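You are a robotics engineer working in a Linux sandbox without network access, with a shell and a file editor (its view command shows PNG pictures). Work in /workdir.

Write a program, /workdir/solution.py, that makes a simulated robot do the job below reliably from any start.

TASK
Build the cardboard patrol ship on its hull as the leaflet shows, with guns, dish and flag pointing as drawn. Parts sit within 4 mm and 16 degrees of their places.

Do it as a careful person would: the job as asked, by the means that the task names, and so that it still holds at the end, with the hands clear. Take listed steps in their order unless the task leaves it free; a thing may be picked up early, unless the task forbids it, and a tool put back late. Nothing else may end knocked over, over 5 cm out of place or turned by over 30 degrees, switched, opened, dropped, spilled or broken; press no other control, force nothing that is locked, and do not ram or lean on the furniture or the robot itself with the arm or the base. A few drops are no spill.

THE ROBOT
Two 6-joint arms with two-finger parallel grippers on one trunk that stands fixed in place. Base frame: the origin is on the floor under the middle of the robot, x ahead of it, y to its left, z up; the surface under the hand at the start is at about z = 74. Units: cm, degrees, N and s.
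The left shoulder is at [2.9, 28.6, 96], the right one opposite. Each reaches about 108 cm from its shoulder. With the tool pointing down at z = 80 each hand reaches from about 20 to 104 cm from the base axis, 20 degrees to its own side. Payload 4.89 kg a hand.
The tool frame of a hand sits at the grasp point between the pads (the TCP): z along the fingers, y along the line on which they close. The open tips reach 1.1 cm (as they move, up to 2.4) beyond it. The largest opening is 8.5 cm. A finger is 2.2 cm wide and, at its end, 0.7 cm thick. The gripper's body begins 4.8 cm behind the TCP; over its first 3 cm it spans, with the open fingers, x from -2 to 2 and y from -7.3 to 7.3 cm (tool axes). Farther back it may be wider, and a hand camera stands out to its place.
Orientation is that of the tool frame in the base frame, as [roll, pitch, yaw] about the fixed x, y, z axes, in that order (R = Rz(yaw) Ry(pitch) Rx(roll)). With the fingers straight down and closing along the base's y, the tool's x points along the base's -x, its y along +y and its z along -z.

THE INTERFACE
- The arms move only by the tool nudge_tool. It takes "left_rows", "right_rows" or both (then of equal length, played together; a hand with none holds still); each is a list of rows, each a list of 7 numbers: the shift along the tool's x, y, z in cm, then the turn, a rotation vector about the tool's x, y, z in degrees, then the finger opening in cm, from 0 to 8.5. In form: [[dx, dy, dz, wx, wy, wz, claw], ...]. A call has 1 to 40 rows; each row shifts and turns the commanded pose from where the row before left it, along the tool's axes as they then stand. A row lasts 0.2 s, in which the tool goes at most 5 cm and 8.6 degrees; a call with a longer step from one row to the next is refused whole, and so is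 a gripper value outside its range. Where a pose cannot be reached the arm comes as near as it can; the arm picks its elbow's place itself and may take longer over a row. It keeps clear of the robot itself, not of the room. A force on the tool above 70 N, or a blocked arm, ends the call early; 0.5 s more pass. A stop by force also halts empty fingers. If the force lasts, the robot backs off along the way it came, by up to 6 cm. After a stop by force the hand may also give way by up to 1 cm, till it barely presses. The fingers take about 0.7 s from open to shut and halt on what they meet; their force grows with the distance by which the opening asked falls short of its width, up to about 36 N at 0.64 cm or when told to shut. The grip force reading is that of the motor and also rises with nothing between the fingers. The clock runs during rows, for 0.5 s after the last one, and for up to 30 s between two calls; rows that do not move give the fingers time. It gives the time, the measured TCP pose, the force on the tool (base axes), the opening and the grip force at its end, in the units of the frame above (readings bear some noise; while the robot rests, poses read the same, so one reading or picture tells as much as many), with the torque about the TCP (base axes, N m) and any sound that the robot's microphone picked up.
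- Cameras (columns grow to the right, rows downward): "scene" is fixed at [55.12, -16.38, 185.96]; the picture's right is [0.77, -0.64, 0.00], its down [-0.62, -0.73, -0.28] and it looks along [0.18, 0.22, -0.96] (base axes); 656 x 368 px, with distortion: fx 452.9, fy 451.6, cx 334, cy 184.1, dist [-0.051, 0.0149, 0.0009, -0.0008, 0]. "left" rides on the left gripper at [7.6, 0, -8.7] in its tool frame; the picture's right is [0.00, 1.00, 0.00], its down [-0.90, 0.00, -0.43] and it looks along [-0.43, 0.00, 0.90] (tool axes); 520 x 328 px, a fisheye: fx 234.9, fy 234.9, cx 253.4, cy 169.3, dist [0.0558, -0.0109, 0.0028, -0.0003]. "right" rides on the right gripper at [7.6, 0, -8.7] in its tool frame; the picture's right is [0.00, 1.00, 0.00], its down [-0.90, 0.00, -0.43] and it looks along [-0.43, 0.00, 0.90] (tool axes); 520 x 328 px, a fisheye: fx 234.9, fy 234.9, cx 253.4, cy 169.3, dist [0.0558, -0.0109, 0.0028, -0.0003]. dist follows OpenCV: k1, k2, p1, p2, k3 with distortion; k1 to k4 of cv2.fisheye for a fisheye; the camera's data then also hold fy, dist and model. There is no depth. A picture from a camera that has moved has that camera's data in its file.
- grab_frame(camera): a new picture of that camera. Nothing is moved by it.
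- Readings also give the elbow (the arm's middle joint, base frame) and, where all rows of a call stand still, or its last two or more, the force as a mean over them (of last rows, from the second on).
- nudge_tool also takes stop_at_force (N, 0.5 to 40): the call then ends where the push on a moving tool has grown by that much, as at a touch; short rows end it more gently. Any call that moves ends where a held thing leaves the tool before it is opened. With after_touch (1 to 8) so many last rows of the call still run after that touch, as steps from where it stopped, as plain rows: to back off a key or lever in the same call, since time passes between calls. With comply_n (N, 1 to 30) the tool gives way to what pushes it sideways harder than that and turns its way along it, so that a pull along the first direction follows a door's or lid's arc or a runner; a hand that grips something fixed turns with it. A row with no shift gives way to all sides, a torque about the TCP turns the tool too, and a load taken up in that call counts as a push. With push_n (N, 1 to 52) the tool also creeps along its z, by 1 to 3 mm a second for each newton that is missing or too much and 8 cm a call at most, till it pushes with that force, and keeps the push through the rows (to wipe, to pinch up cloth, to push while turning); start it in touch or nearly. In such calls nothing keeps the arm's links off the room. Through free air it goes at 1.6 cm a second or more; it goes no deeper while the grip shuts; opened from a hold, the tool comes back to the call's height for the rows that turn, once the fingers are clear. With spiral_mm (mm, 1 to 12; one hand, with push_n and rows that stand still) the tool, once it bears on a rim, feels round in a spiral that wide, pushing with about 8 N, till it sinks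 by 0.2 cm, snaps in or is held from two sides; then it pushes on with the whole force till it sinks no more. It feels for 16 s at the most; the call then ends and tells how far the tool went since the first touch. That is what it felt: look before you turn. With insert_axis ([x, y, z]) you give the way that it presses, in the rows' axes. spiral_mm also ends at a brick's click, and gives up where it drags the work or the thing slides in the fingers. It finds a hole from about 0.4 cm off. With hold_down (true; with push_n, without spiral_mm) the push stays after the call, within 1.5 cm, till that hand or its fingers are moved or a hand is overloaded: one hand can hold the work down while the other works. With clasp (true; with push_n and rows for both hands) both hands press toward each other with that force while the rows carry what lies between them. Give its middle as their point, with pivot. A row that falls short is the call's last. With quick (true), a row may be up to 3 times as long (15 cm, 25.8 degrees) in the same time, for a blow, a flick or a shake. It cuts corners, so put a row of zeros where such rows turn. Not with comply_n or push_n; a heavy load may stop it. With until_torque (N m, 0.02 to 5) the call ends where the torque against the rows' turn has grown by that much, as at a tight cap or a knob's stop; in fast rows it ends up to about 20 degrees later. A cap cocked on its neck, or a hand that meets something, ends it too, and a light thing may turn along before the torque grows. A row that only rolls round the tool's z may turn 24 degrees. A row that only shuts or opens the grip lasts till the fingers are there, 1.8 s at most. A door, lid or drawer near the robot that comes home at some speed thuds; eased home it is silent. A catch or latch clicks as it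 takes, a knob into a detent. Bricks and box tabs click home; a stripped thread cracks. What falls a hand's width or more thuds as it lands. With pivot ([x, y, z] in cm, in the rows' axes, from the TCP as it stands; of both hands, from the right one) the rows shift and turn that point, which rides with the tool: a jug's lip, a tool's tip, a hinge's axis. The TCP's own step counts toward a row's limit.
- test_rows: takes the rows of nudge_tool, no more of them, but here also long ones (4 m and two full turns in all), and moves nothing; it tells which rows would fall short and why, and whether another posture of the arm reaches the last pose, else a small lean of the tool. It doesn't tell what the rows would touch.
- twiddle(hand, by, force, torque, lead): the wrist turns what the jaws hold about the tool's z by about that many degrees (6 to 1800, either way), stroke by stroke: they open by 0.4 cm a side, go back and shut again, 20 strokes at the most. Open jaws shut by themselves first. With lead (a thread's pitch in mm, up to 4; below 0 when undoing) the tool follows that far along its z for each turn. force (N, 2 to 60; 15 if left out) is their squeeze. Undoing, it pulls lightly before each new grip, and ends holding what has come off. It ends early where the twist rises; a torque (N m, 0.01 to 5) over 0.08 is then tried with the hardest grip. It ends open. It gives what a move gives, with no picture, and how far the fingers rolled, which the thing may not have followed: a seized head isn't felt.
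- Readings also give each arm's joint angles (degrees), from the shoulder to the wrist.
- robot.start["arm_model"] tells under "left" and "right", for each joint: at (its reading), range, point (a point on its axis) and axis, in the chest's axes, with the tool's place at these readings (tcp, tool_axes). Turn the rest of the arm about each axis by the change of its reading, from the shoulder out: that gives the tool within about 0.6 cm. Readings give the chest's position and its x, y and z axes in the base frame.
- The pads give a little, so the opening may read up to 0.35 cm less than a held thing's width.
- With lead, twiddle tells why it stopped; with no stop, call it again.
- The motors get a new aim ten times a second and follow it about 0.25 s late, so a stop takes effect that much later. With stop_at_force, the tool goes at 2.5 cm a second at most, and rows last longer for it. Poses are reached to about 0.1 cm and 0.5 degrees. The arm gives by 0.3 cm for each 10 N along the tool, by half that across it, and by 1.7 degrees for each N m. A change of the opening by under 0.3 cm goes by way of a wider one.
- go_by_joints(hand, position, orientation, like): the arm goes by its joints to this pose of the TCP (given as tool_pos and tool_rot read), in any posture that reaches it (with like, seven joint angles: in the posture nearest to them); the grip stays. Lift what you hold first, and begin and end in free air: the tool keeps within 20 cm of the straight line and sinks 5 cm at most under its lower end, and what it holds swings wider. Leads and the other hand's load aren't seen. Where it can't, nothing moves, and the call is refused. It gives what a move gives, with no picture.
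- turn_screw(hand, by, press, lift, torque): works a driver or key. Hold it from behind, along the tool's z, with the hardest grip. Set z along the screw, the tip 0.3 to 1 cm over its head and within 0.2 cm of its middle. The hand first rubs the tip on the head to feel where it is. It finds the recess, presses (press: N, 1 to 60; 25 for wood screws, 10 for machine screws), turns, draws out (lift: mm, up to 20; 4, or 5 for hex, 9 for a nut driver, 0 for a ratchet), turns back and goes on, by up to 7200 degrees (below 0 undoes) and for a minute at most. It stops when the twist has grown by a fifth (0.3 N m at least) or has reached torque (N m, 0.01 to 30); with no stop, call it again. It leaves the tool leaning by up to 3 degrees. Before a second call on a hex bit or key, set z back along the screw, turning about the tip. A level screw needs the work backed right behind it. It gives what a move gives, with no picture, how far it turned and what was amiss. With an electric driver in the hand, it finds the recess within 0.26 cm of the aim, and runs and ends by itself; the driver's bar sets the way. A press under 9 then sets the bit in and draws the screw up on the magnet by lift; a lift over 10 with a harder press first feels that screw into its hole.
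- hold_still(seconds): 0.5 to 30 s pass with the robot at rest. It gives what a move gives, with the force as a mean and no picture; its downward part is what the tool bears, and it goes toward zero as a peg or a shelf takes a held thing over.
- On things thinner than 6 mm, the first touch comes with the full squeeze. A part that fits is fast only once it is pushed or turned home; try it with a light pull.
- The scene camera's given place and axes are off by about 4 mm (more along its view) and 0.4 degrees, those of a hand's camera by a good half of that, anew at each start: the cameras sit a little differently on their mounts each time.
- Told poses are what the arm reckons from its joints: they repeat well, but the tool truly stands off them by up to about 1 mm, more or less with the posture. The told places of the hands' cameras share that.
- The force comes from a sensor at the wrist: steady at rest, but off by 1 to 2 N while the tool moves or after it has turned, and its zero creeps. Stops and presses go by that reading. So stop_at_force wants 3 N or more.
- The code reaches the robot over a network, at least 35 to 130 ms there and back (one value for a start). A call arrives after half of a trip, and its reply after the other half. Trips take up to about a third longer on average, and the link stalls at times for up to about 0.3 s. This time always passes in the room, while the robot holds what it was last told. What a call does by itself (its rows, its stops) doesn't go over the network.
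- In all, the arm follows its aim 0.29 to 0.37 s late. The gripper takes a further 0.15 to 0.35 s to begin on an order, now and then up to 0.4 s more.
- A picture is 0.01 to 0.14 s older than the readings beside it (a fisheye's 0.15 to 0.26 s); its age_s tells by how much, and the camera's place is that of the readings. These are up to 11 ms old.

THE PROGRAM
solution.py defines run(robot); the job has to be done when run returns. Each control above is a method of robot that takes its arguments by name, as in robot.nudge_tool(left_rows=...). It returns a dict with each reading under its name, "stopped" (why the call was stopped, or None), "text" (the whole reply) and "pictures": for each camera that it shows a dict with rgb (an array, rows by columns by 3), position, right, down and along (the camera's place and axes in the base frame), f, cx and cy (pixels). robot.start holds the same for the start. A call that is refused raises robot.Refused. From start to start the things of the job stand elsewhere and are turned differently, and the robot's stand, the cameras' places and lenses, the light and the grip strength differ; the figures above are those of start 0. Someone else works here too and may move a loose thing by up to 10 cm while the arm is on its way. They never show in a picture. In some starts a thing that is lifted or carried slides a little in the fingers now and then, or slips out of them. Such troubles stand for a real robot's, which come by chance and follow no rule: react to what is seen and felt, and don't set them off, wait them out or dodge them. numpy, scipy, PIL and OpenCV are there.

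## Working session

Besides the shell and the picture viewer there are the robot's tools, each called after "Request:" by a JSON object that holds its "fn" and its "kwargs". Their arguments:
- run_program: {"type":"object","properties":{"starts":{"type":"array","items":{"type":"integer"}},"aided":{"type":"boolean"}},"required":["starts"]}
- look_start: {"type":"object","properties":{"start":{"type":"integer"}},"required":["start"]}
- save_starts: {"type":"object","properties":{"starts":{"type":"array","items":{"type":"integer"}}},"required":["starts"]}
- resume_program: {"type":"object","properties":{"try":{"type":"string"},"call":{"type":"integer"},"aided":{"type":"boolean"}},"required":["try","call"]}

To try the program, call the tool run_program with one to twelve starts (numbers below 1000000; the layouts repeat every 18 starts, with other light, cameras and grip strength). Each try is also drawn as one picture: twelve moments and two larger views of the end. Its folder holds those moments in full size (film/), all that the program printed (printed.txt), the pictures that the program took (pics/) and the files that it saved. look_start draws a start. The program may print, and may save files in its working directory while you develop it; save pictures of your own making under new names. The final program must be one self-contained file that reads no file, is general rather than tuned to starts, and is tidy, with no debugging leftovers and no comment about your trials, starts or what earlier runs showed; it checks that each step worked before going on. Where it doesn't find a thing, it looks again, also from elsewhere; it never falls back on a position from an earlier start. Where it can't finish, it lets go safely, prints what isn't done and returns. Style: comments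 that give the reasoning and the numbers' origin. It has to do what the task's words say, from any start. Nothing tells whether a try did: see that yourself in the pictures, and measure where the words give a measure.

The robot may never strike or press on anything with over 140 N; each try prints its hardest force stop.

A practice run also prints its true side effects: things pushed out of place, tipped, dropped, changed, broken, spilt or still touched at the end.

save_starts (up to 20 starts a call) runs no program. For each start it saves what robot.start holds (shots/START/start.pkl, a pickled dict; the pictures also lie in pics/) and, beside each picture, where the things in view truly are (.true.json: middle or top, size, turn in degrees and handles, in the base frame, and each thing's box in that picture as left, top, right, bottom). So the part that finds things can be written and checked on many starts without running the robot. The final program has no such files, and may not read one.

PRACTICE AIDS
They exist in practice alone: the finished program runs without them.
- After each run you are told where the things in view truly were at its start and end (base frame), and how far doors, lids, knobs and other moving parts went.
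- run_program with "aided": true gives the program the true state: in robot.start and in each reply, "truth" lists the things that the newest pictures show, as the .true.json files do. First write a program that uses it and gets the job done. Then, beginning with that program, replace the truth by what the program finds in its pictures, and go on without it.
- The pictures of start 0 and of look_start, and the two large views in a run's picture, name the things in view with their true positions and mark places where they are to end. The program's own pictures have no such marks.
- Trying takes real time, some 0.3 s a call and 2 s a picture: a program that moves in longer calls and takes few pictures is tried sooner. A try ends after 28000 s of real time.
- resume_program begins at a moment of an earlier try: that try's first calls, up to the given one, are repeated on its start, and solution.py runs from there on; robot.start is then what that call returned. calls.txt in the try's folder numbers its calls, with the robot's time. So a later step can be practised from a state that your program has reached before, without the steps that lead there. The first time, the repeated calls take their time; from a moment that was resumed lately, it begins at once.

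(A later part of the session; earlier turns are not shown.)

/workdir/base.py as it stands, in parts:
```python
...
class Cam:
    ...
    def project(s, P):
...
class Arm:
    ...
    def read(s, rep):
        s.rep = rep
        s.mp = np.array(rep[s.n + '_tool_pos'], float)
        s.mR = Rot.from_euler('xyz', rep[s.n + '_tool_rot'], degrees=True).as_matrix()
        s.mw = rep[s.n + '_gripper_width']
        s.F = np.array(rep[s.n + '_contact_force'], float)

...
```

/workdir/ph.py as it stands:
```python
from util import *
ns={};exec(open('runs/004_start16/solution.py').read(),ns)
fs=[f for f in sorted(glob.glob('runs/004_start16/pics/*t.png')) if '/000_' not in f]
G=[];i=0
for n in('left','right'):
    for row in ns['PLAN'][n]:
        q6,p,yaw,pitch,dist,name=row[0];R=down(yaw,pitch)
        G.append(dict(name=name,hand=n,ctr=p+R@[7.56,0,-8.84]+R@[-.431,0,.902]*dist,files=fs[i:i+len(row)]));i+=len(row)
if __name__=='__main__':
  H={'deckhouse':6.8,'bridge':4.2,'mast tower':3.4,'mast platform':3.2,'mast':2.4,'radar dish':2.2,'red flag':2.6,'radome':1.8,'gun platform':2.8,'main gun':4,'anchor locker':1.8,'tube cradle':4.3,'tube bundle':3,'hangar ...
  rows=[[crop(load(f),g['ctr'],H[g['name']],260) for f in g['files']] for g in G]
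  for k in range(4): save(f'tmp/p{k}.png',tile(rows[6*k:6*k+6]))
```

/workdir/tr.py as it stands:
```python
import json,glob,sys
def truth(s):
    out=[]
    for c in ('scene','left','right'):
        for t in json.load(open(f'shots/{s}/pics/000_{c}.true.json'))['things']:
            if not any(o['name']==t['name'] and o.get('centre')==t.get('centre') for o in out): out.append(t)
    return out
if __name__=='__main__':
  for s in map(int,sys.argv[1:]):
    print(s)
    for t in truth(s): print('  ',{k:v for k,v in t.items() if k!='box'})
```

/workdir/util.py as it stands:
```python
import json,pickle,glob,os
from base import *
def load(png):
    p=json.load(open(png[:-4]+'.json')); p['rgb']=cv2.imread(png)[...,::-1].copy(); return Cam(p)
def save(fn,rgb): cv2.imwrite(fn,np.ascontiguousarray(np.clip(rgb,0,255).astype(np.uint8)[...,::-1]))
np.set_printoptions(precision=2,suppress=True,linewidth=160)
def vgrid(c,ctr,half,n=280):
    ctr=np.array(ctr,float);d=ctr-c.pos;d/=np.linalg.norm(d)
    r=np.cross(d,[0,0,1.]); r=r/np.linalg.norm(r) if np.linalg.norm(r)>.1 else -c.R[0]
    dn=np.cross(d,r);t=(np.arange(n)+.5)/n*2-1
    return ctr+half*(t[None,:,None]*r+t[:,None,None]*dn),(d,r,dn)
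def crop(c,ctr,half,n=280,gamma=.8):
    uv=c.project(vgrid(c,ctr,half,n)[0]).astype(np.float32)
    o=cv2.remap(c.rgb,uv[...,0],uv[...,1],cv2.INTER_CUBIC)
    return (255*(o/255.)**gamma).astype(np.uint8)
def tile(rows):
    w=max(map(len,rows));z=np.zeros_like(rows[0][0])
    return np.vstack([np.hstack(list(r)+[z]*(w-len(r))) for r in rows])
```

View /workdir/tmp/p0.png

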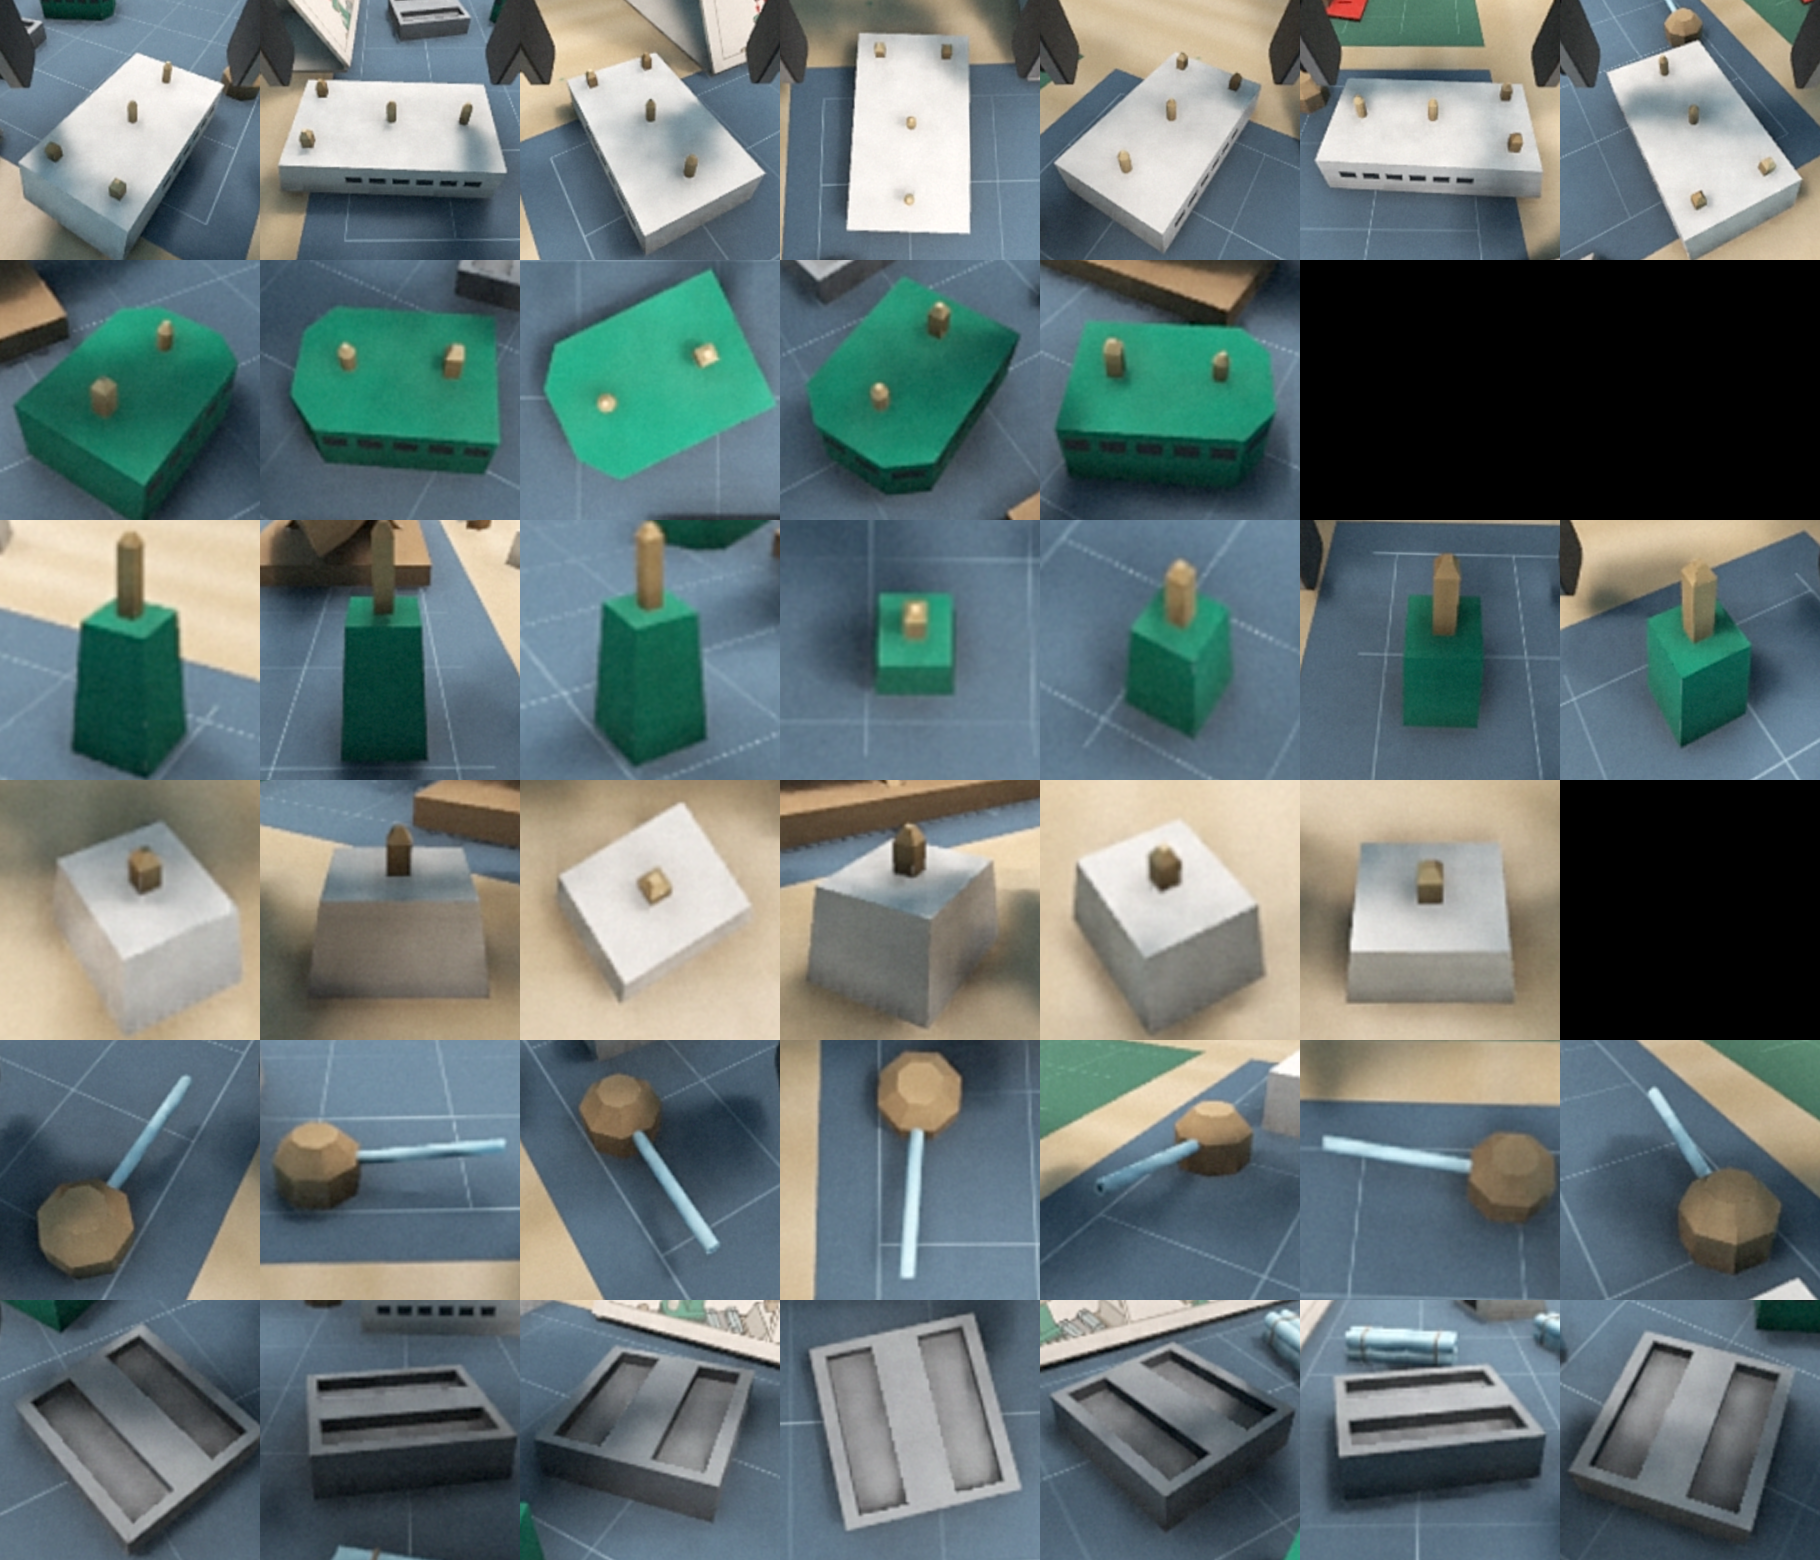

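View /workdir/tmp/p1.png

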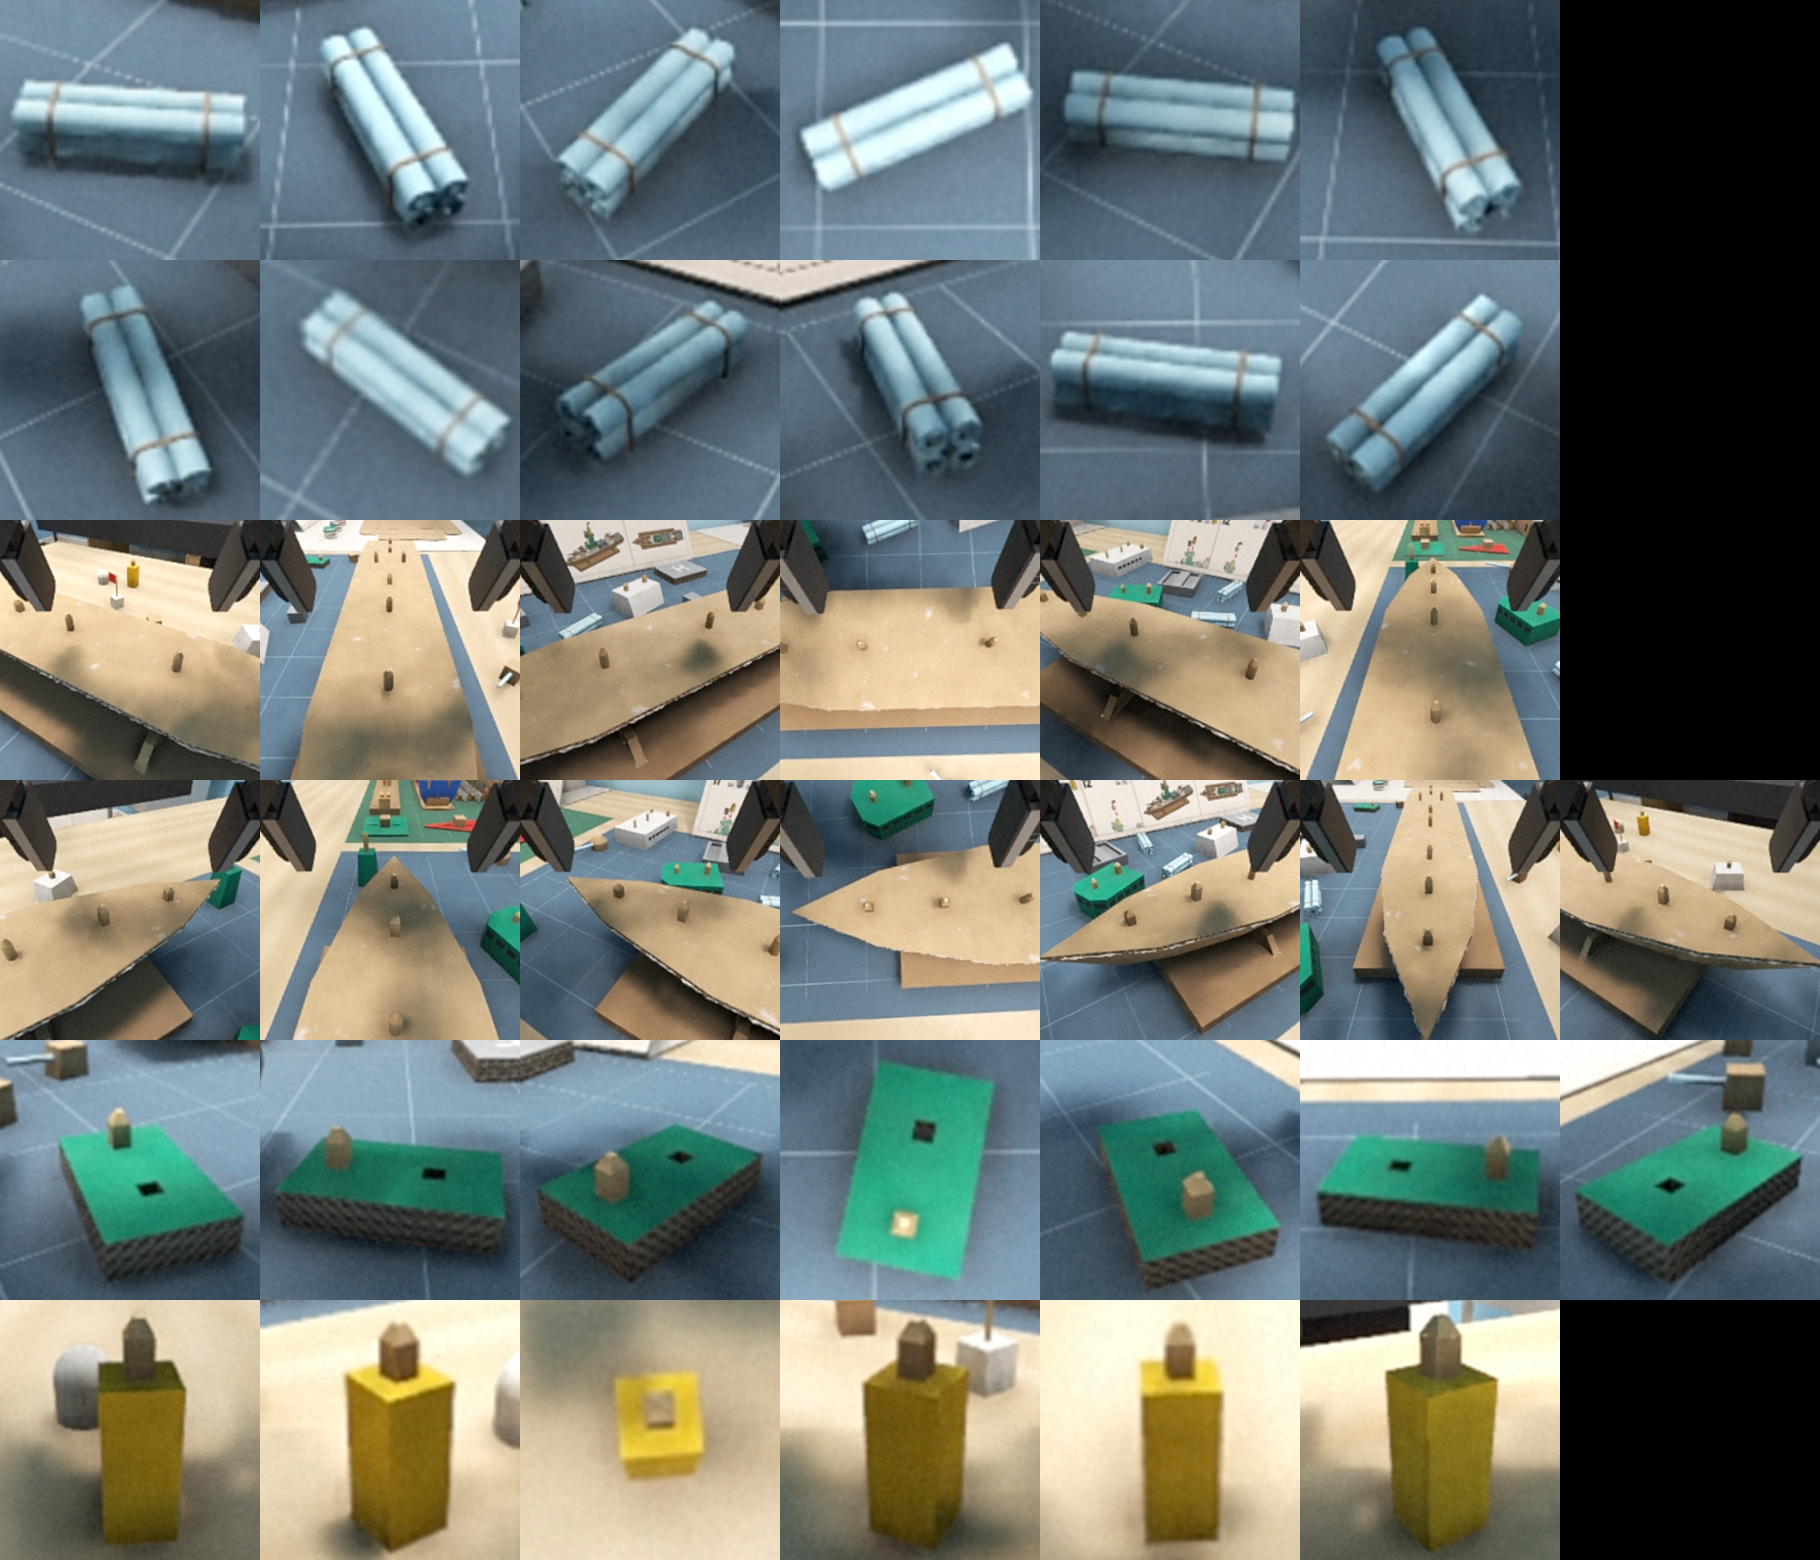

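View /workdir/tmp/p2.png

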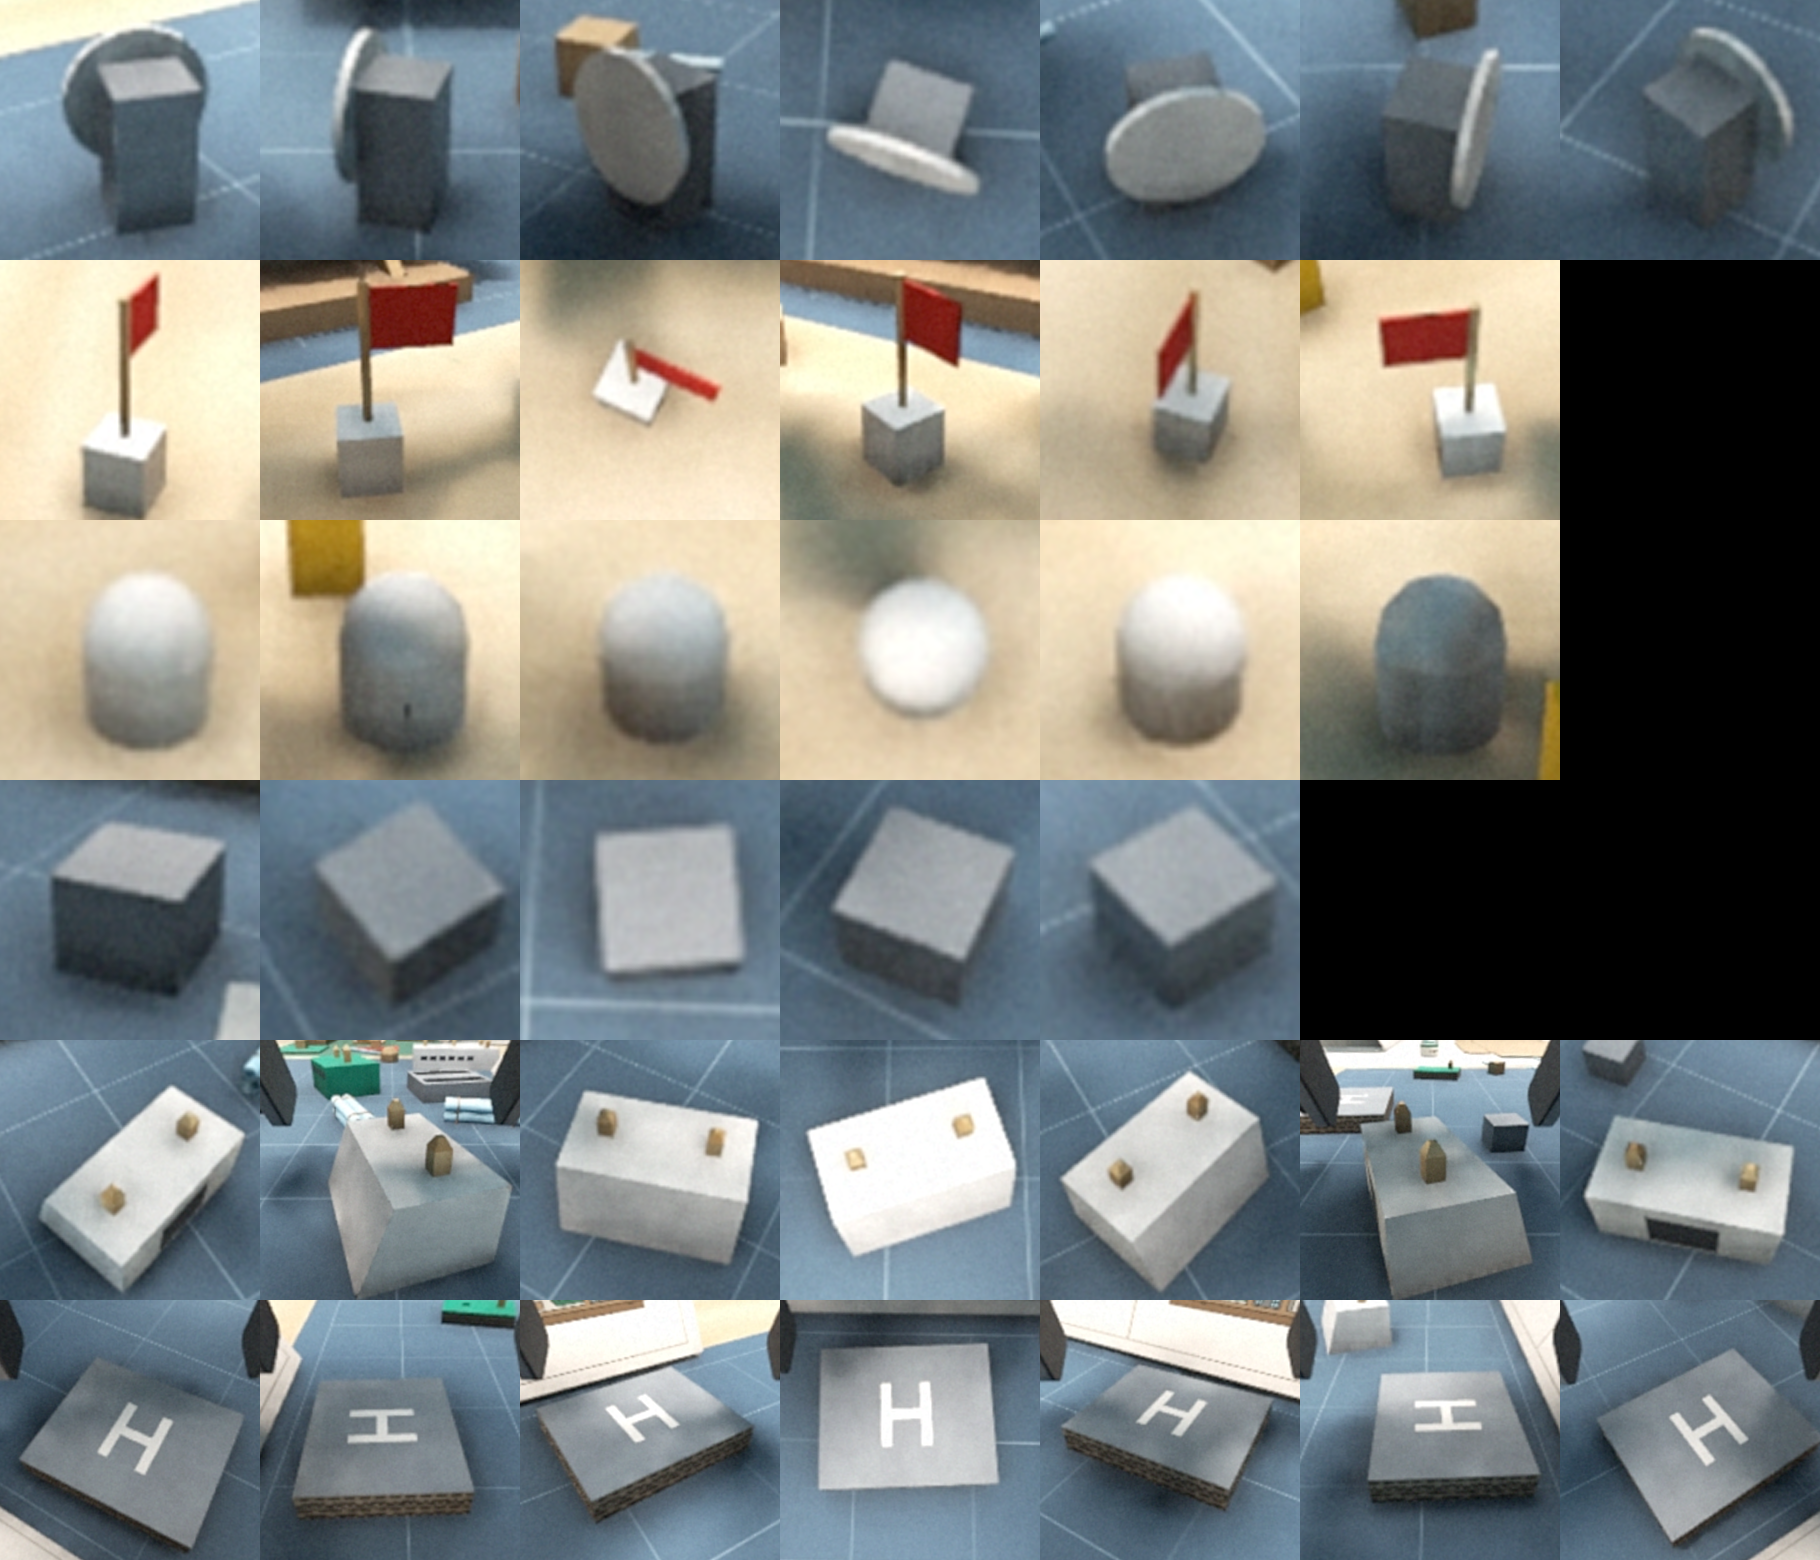

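View /workdir/tmp/p3.png

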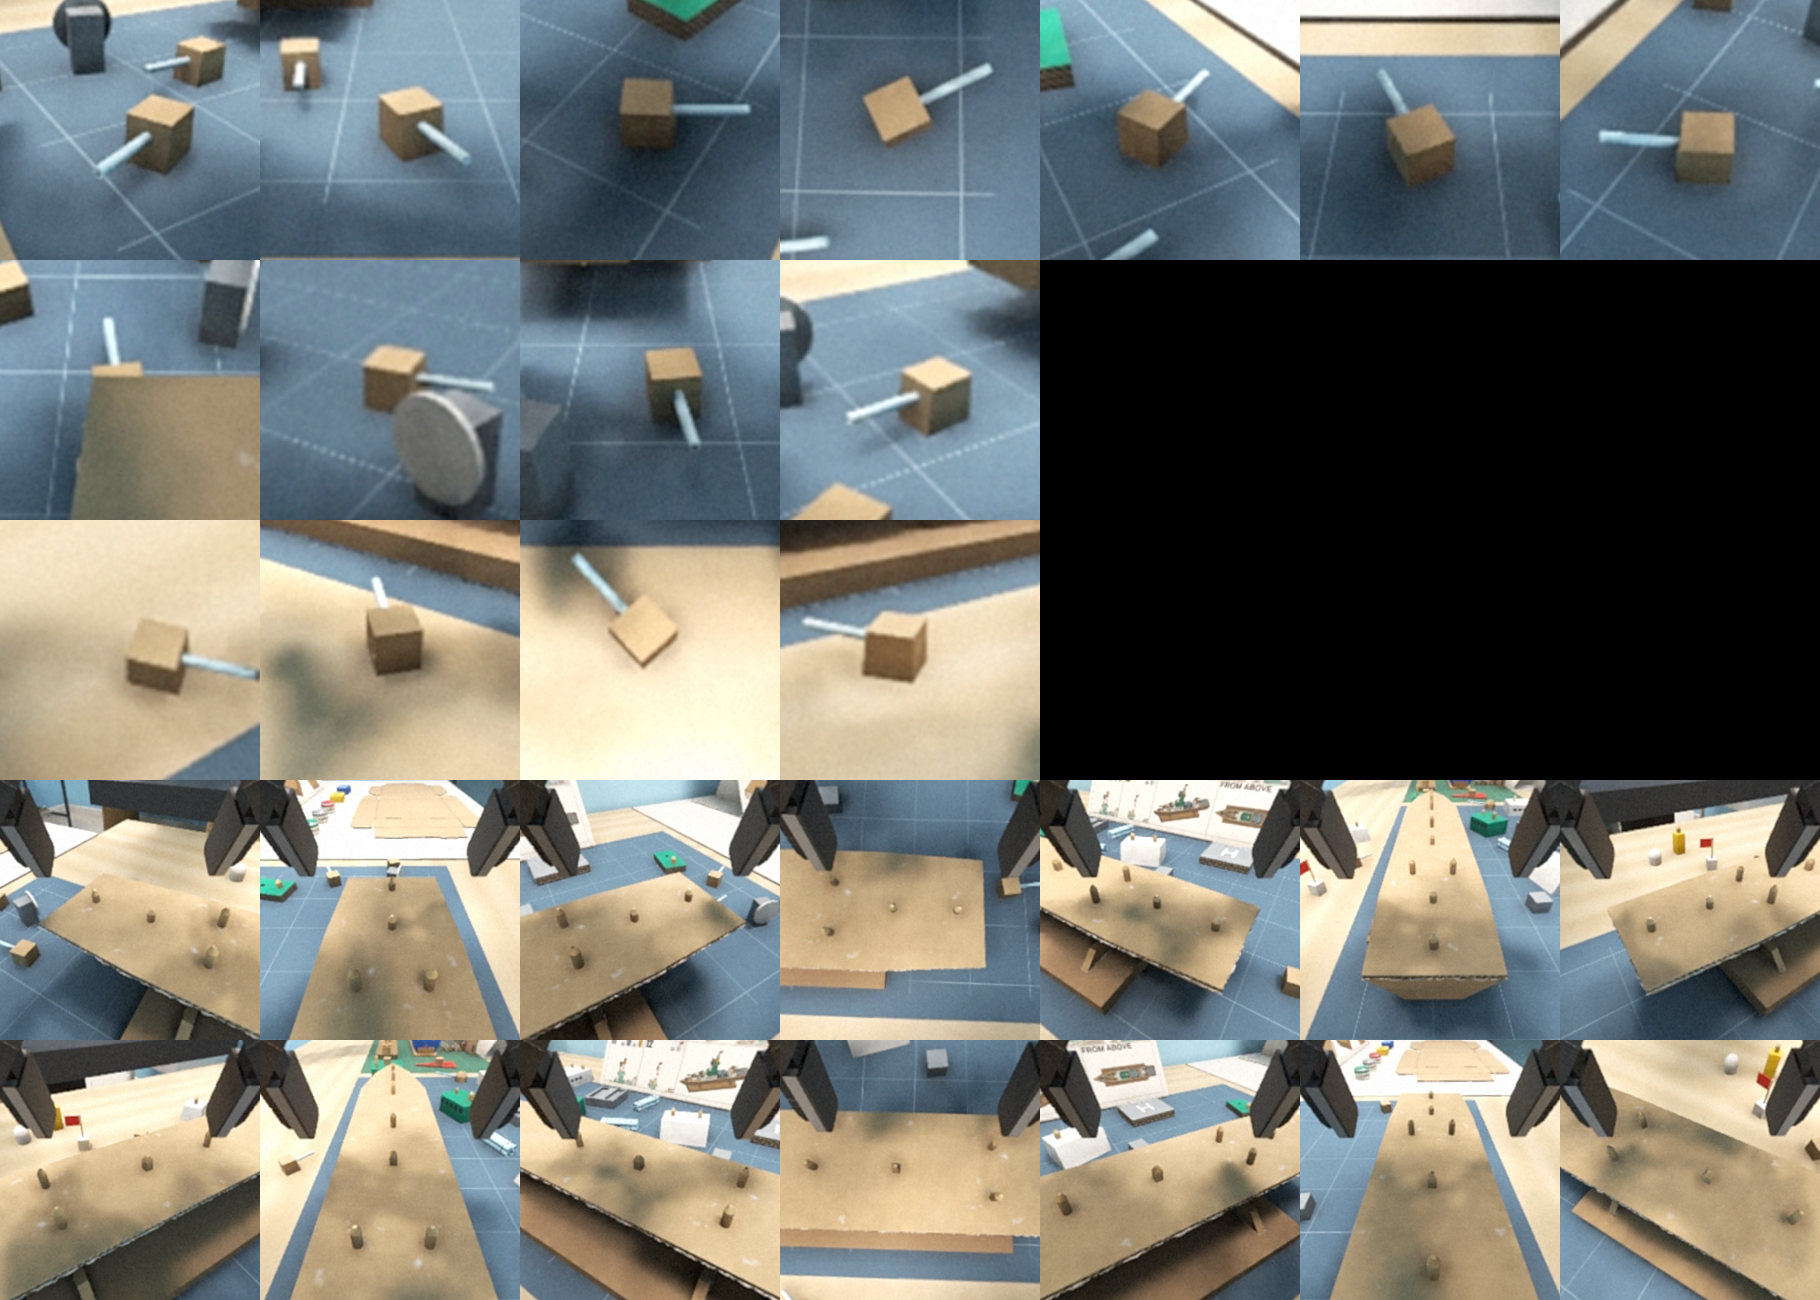

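```bash
cd /workdir
mkdir -p src; cat > src/a_geom.py <<'E'
import math

import cv2
import numpy as np
from scipy.spatial import ConvexHull
from scipy.spatial.transform import Rotation

# ---------------------------------------------------------------------------
# Poses: 4x4 matrices; lengths in cm, angles in degrees
# ---------------------------------------------------------------------------


def pose(xyz=(0, 0, 0), yaw=0.0, pitch=0.0, roll=0.0):
    T = np.eye(4)
    T[:3, :3] = Rotation.from_euler("xyz", [roll, pitch, yaw], degrees=True).as_matrix()
    T[:3, 3] = xyz
    return T


def inverse(T):
    out = np.eye(4)
    out[:3, :3] = T[:3, :3].T
    out[:3, 3] = -T[:3, :3].T @ T[:3, 3]
    return out


def apply(T, points):
    return np.asarray(points, float) @ T[:3, :3].T + T[:3, 3]


def shifted(T, by):
    out = T.copy()
    out[:3, 3] += by
    return out


def twist(v):
    """The pose for a shift (cm) and a rotation vector (radians)."""
    T = np.eye(4)
    T[:3, :3] = Rotation.from_rotvec(v[3:]).as_matrix()
    T[:3, 3] = v[:3]
    return T


def untwist(T):
    return np.r_[T[:3, 3], Rotation.from_matrix(T[:3, :3]).as_rotvec()]


def yaw_of(T):
    return math.degrees(math.atan2(T[1, 0], T[0, 0]))


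def tilt_of(T):
    return math.degrees(math.acos(np.clip(T[2, 2], -1, 1)))


def wrap(angle, period=360.0):
    return (angle + period / 2) % period - period / 2


def unit(v):
    v = np.asarray(v, float)
    return v / (np.linalg.norm(v, axis=-1, keepdims=True) + 1e-12)


# ---------------------------------------------------------------------------
# Shapes: unions of convex solids
# ---------------------------------------------------------------------------


class Shape:
    """Convex solids, each given as (corner points, paint, is it rounded)."""

    def __init__(self, solids):
        corners, planes, edges, first, paint = [], [], [], [], []
        for points, colour, rounded in solids:
            hull = ConvexHull(points)
            # The hull comes in triangles: those in one plane are one face.
            same = np.abs(hull.equations[:, None] - hull.equations).max(2) < 1e-5
            leaders, face = np.unique(same.argmax(1), return_inverse=True)
            for a, neighbours in enumerate(hull.neighbors):
                for b in neighbours:
                    if face[a] < face[b]:
                        i, j = np.intersect1d(hull.simplices[a], hull.simplices[b])
                        bend = hull.equations[a, :3] @ hull.equations[b, :3]
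                        crease = bend < (0.3 if rounded else 0.8)
                        edges.append([len(corners) + i, len(corners) + j,
                                      len(planes) + face[a], len(planes) + face[b], crease])
            first.append(len(planes))
            corners.extend(points)
            planes.extend(hull.equations[leaders])
            paint.extend([colour] * len(leaders))
        self.corners = np.array(corners, float)
        self.planes = np.array(planes)
        self.edges = np.array(edges, int)
        self.first = np.array(first)
        self.paint = np.array(paint)
        self.solid = np.searchsorted(self.first, np.arange(len(planes)), "right") - 1
        self.middle = (self.corners.min(0) + self.corners.max(0)) / 2
        self.radius = np.linalg.norm(self.corners - self.middle, axis=1).max()

    def cast(self, eye, rays):
        """Distance along each unit ray to the shape (inf: a miss), and the face hit."""
        dist, face = np.full(len(rays), np.inf), np.full(len(rays), -1)
        to = self.middle - eye
        near = np.flatnonzero(to @ to - (rays @ to) ** 2 < self.radius ** 2)
        if len(near):
            slope = (rays[near] @ self.planes[:, :3].T).astype(np.float32) + 1e-12
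            t = -(self.planes[:, :3] @ eye + self.planes[:, 3]).astype(np.float32) / slope
            entry = np.where(slope < 0, t, -np.inf)
            t_in = np.maximum.reduceat(entry, self.first, axis=1)
            t_out = np.minimum.reduceat(np.where(slope > 0, t, np.inf), self.first, axis=1)
            t_in[(t_in >= t_out) | (t_in < 0)] = np.inf
            dist[near] = t_in.min(1)
            hit = np.where(self.solid == t_in.argmin(1)[:, None], entry, -np.inf).argmax(1)
            face[near] = np.where(np.isfinite(dist[near]), hit, -1)
        return dist, face

    def distance(self, points):
        """A lower bound of each point's distance from the shape; negative inside."""
        side = points @ self.planes[:, :3].T + self.planes[:, 3]
        return np.maximum.reduceat(side, self.first, axis=1).min(1)

    def outline(self, eye, spacing):
        """Points on the edges that show from eye, and the edges' directions there."""
        front = self.planes[:, :3] @ eye + self.planes[:, 3] > 0
        a, b = front[self.edges[:, 2]], front[self.edges[:, 3]]
        edges = self.edges[(a != b) | (a & b & (self.edges[:, 4] > 0))]
        span = self.corners[edges[:, 1]] - self.corners[edges[:, 0]]
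        count = np.floor(np.linalg.norm(span, axis=1) / spacing + 0.6).astype(int)
        which = np.repeat(np.arange(len(edges)), count)
        share = (np.arange(len(which)) - (np.cumsum(count) - count)[which] + 0.5) / count[which]
        points = self.corners[edges[which, 0]] + share[:, None] * span[which]
        along = unit(span[which])
        # An edge shows if nothing lies before it and its two sides look different.
        depth = np.linalg.norm(points - eye, axis=1)
        across = np.cross(along, (points - eye) / depth[:, None])
        aside = 0.012 * unit(across)
        dist, face = self.cast(eye, unit(np.vstack([points + aside, points - aside]) - eye))
        (d1, d2), (f1, f2) = np.minimum(dist, 1e4).reshape(2, -1), face.reshape(2, -1)
        alike = ((self.planes[f1, :3] * self.planes[f2, :3]).sum(1) > 0.9) & (
            self.paint[f1] == self.paint[f2]) & (np.abs(d1 - d2) < 0.3)
        keep = (np.abs(np.minimum(d1, d2) - depth) < 0.1) & ~alike
        keep &= np.linalg.norm(across, axis=1) > 0.25
        self.last = (edges[which, 0][keep], edges[which, 1][keep], share[keep])  #DEV
        return points[keep], along[keep]


def ring(x0, x1, half, z, y=0.0):
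    return [(x, y + s * half, z) for x in (x0, x1) for s in (-1, 1)]


def box(x0, x1, y0, y1, z0, z1, paint):
    return [(x, y, z) for x in (x0, x1) for y in (y0, y1) for z in (z0, z1)], paint, False


def circle(radius, z, sides, x=0.0, y=0.0):
    turn = (np.arange(sides) + 0.5) * 2 * np.pi / sides
    return [(x + radius * math.cos(a), y + radius * math.sin(a), z) for a in turn]


def rod(start, end, radius, paint, sides=10):
    """A cylinder whose axis lies in a plane of constant y."""
    axis = unit(np.subtract(end, start))
    frame = np.array([np.cross([0, 1, 0], axis), [0, 1, 0], axis])
    rim = np.array(circle(radius, 0, sides)) @ frame
    return list(rim + start) + list(rim + end), paint, True
E
cat > dims.py <<'E'
exec(open('src/a_geom.py').read())
def sq(x,y,z,h,d): return ring(x-d['pw'],x+d['pw'],d['pw'],z,y)+ring(x-d['pw'],x+d['pw'],d['pw'],z+h-d['pc'],y)+ring(x-d['pt'],x+d['pt'],d['pt'],z+h,y),'peg',False
def rp(x,y,z,h,d): return circle(d['rw'],z,8,x,y)+circle(d['rw'],z+h-d['pc'],8,x,y)+circle(d['pt'],z+h,8,x,y),'peg',True
PEG=dict(pw=.24,pc=.3,pt=.08,rw=.23)
M={}
def model(name,**d):
    def f(fn): M[name]=(fn,{**d,**PEG}); return fn
    return f
@model('deckhouse',L=5.3,W=2.9,H=2.5,tx0=-4.5,tx1=5.25,tw=2.6,p1=-.2,p2=3.6,ph=1.2,gx=-3.5,gy=1.55,gh=.9,w0=-1.7,wp=1.1,ww=.38,wz0=1.35,wz1=1.9)
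def _(d):
    o=[(ring(-d['L'],d['L'],d['W'],0)+ring(d['tx0'],d['tx1'],d['tw'],d['H']),'white',False),rp(d['p1'],0,d['H'],d['ph'],d),rp(d['p2'],0,d['H'],d['ph'],d)]+[sq(d['gx'],s*d['gy'],d['H'],d['gh'],d) for s in(-1,1)]
    for s in(-1,1):
        for k in range(6):
            o.append(([(d['w0']+k*d['wp']+a*d['ww'],s*(d['W']+(d['tw']-d['W'])*z/d['H']+t),z) for a in(-1,1) for z in(d['wz0'],d['wz1']) for t in(-.2,.01)],'dark',False))
    return o
@model('bridge',L=3.1,W=2.3,H=2.7,cx=-1.9,cy=1.1,tL0=-3.1,tL1=3.1,tW=2.3,p1=-1.5,h1=.9,p2=1.6,h2=1.2)
def _(d):
    f=lambda x0,x1,w,z:[(x,s*y,z) for s in(-1,1) for x,y in((x1,w),(x0+d['L']+d['cx'],w),(x0,w-d['W']+d['cy']))]
    return [(f(-d['L'],d['L'],d['W'],0)+f(d['tL0'],d['tL1'],d['tW'],d['H']),'green',False),rp(d['p1'],0,d['H'],d['h1'],d),sq(d['p2'],0,d['H'],d['h2'],d)]
@model('mast tower',W=1.2,T=.85,H=4.0,h=2.2)
def _(d): return [(ring(-d['W'],d['W'],d['W'],0)+ring(-d['T'],d['T'],d['T'],d['H']),'green',False),sq(0,0,d['H'],d['h'],d)]
@model('gun platform',L=1.9,W=1.5,H=2.2,t0=-1.5,t1=1.5,tw=1.25,px=0,h=1.0)
def _(d): return [(ring(-d['L'],d['L'],d['W'],0)+ring(d['t0'],d['t1'],d['tw'],d['H']),'white',False),sq(d['px'],0,d['H'],d['h'],d)]
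@model('main gun',R=1.35,R1=1.35,H1=1.2,R2=.8,H=1.9,bz0=1.2,bx=-5.6,bz1=1.65,br=.2)
def _(d): return [(circle(d['R'],0,8)+circle(d['R1'],d['H1'],8)+circle(d['R2'],d['H'],8),'card',False),rod((-1,0,d['bz0']),(d['bx'],0,d['bz1']),d['br'],'blue')]
@model('tube cradle',L=2.7,W=2.9,H=1.5,F=1.0,s0=.7,s1=2.3,sw=2.6)
def _(d):
    L,W,H,F=d['L'],d['W'],d['H'],d['F']
    return [box(-L,L,-W,W,0,F,'grey'),box(-d['s0'],d['s0'],-d['sw'],d['sw'],F,H,'grey')]+[b for s in(-1,1) for b in(box(s*d['s1'],s*L,-d['sw'],d['sw'],F,H,'grey'),box(-L,L,s*d['sw'],s*W,F,H,'grey'))]
@model('tube bundle',L=2.5,a=.34,r=.34,z0=.35,z1=1.03)
def _(d): return [([(s*d['a']+x,e*d['L'],z+y) for x,y,_ in circle(d['r'],0,12) for e in(-1,1)],'blue',True) for s in(-1,1) for z in(d['z0'],d['z1'])]
@model('mast platform',L=2.5,W=1.5,H=1.0,px=-1.4,h=1.0,hx=.9,hw=.27)
def _(d): return [box(-d['L'],d['L'],-d['W'],d['W'],0,d['H'],'green'),sq(d['px'],0,d['H'],d['h'],d),box(d['hx']-d['hw'],d['hx']+d['hw'],-d['hw'],d['hw'],.5,d['H']+.01,'dark')]
@model('mast',W=.7,H=3.3,h=.9)
def _(d): return [box(-d['W'],d['W'],-d['W'],d['W'],0,d['H'],'yellow'),sq(0,0,d['H'],d['h'],d)]
@model('radar dish',L=.65,W=.7,H=2.6,R=1.3,z=1.9,x0=-.85,x1=-.65)
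def _(d): return [box(-d['L'],d['L'],-d['W'],d['W'],0,d['H'],'grey'),rod((d['x0'],0,d['z']),(d['x1'],0,d['z']),d['R'],'white',20)]
@model('red flag',W=.65,H=1.3,r=.08,top=4.4,fx=1.75,f0=3.2,f1=4.3)
def _(d): return [box(-d['W'],d['W'],-d['W'],d['W'],0,d['H'],'white'),rod((0,0,d['H']),(0,0,d['top']),d['r'],'peg',8),box(.08,d['fx'],-.03,.03,d['f0'],d['f1'],'red')]
@model('radome',R=.9,H1=1.3,H=2.2)
def _(d): return [(circle(d['R'],0,16)+[p for a in(0,.35,.7,1.05,1.35) for p in circle(d['R']*math.cos(a),d['H1']+(d['H']-d['H1'])*math.sin(a),16)],'white',True)]
@model('anchor locker',L=.9,W=.9,H=1.5)
def _(d): return [box(-d['L'],d['L'],-d['W'],d['W'],0,d['H'],'grey')]
@model('hangar',L=2,W=2.9,H=2.7,t0=-.9,t1=1.8,tw=2.6,px=.5,py=1.55,h=.9,dw=1.2,d0=.1,d1=1.9)
def _(d): return [(ring(-d['L'],d['L'],d['W'],0)+ring(d['t0'],d['t1'],d['tw'],d['H']),'white',False)]+[sq(d['px'],s*d['py'],d['H'],d['h'],d) for s in(-1,1)]+[([(d['L']+(d['t1']-d['L'])*z/d['H']+t,s*d['dw'],z) for s in(-1,1) for z in(d['d0'],d['d1']) for t in(-.2,.01)],'dark',False)]
@model('helipad',L=3.5,W=2.9,H=1.1,a=.6,b=1.05,c=1.3,e=.22)
def _(d): return [box(-d['L'],d['L'],-d['W'],d['W'],0,d['H'],'grey'),box(-d['a'],d['a'],-d['e'],d['e'],.5,d['H']+.01,'white')]+[box(s*d['a'],s*d['b'],-d['c'],d['c'],.5,d['H']+.01,'white') for s in(-1,1)]
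@model('gun',L=.75,W=.75,H=1.5,bz0=1.0,bx=-2.9,bz1=1.3,br=.16)
def _(d): return [box(-d['L'],d['L'],-d['W'],d['W'],0,d['H'],'card'),rod((-.6,0,d['bz0']),(d['bx'],0,d['bz1']),d['br'],'blue')]
E
python3 -c "
from ph import *
rows=[]
S=40
a,b=np.meshgrid(np.arange(46*S)/S-23,np.arange(12*S)/S-6)
P=np.stack([58.5-b,-2-a,0*a+80.1],-1)
best=np.full(a.shape,1e9);out=np.zeros(a.shape+(3,),np.uint8)
for g in G:
  if g['name']=='hull':
    c=load(g['files'][3]);uv=c.project(P).astype(np.float32)
    im=cv2.remap(c.rgb,uv[...,0],uv[...,1],cv2.INTER_CUBIC);d=abs(P[...,1]-c.pos[1]);m=d<best;best[m]=d[m];out[m]=im[m]
for x in range(-22,23,2): cv2.putText(out,str(x),((x+23)*S-8,20),0,.5,(255,0,0),1);cv2.line(out,((x+23)*S,25),((x+23)*S,45),(255,0,0))
save('tmp/a.png',out)
"
```

```text
(no output)
```

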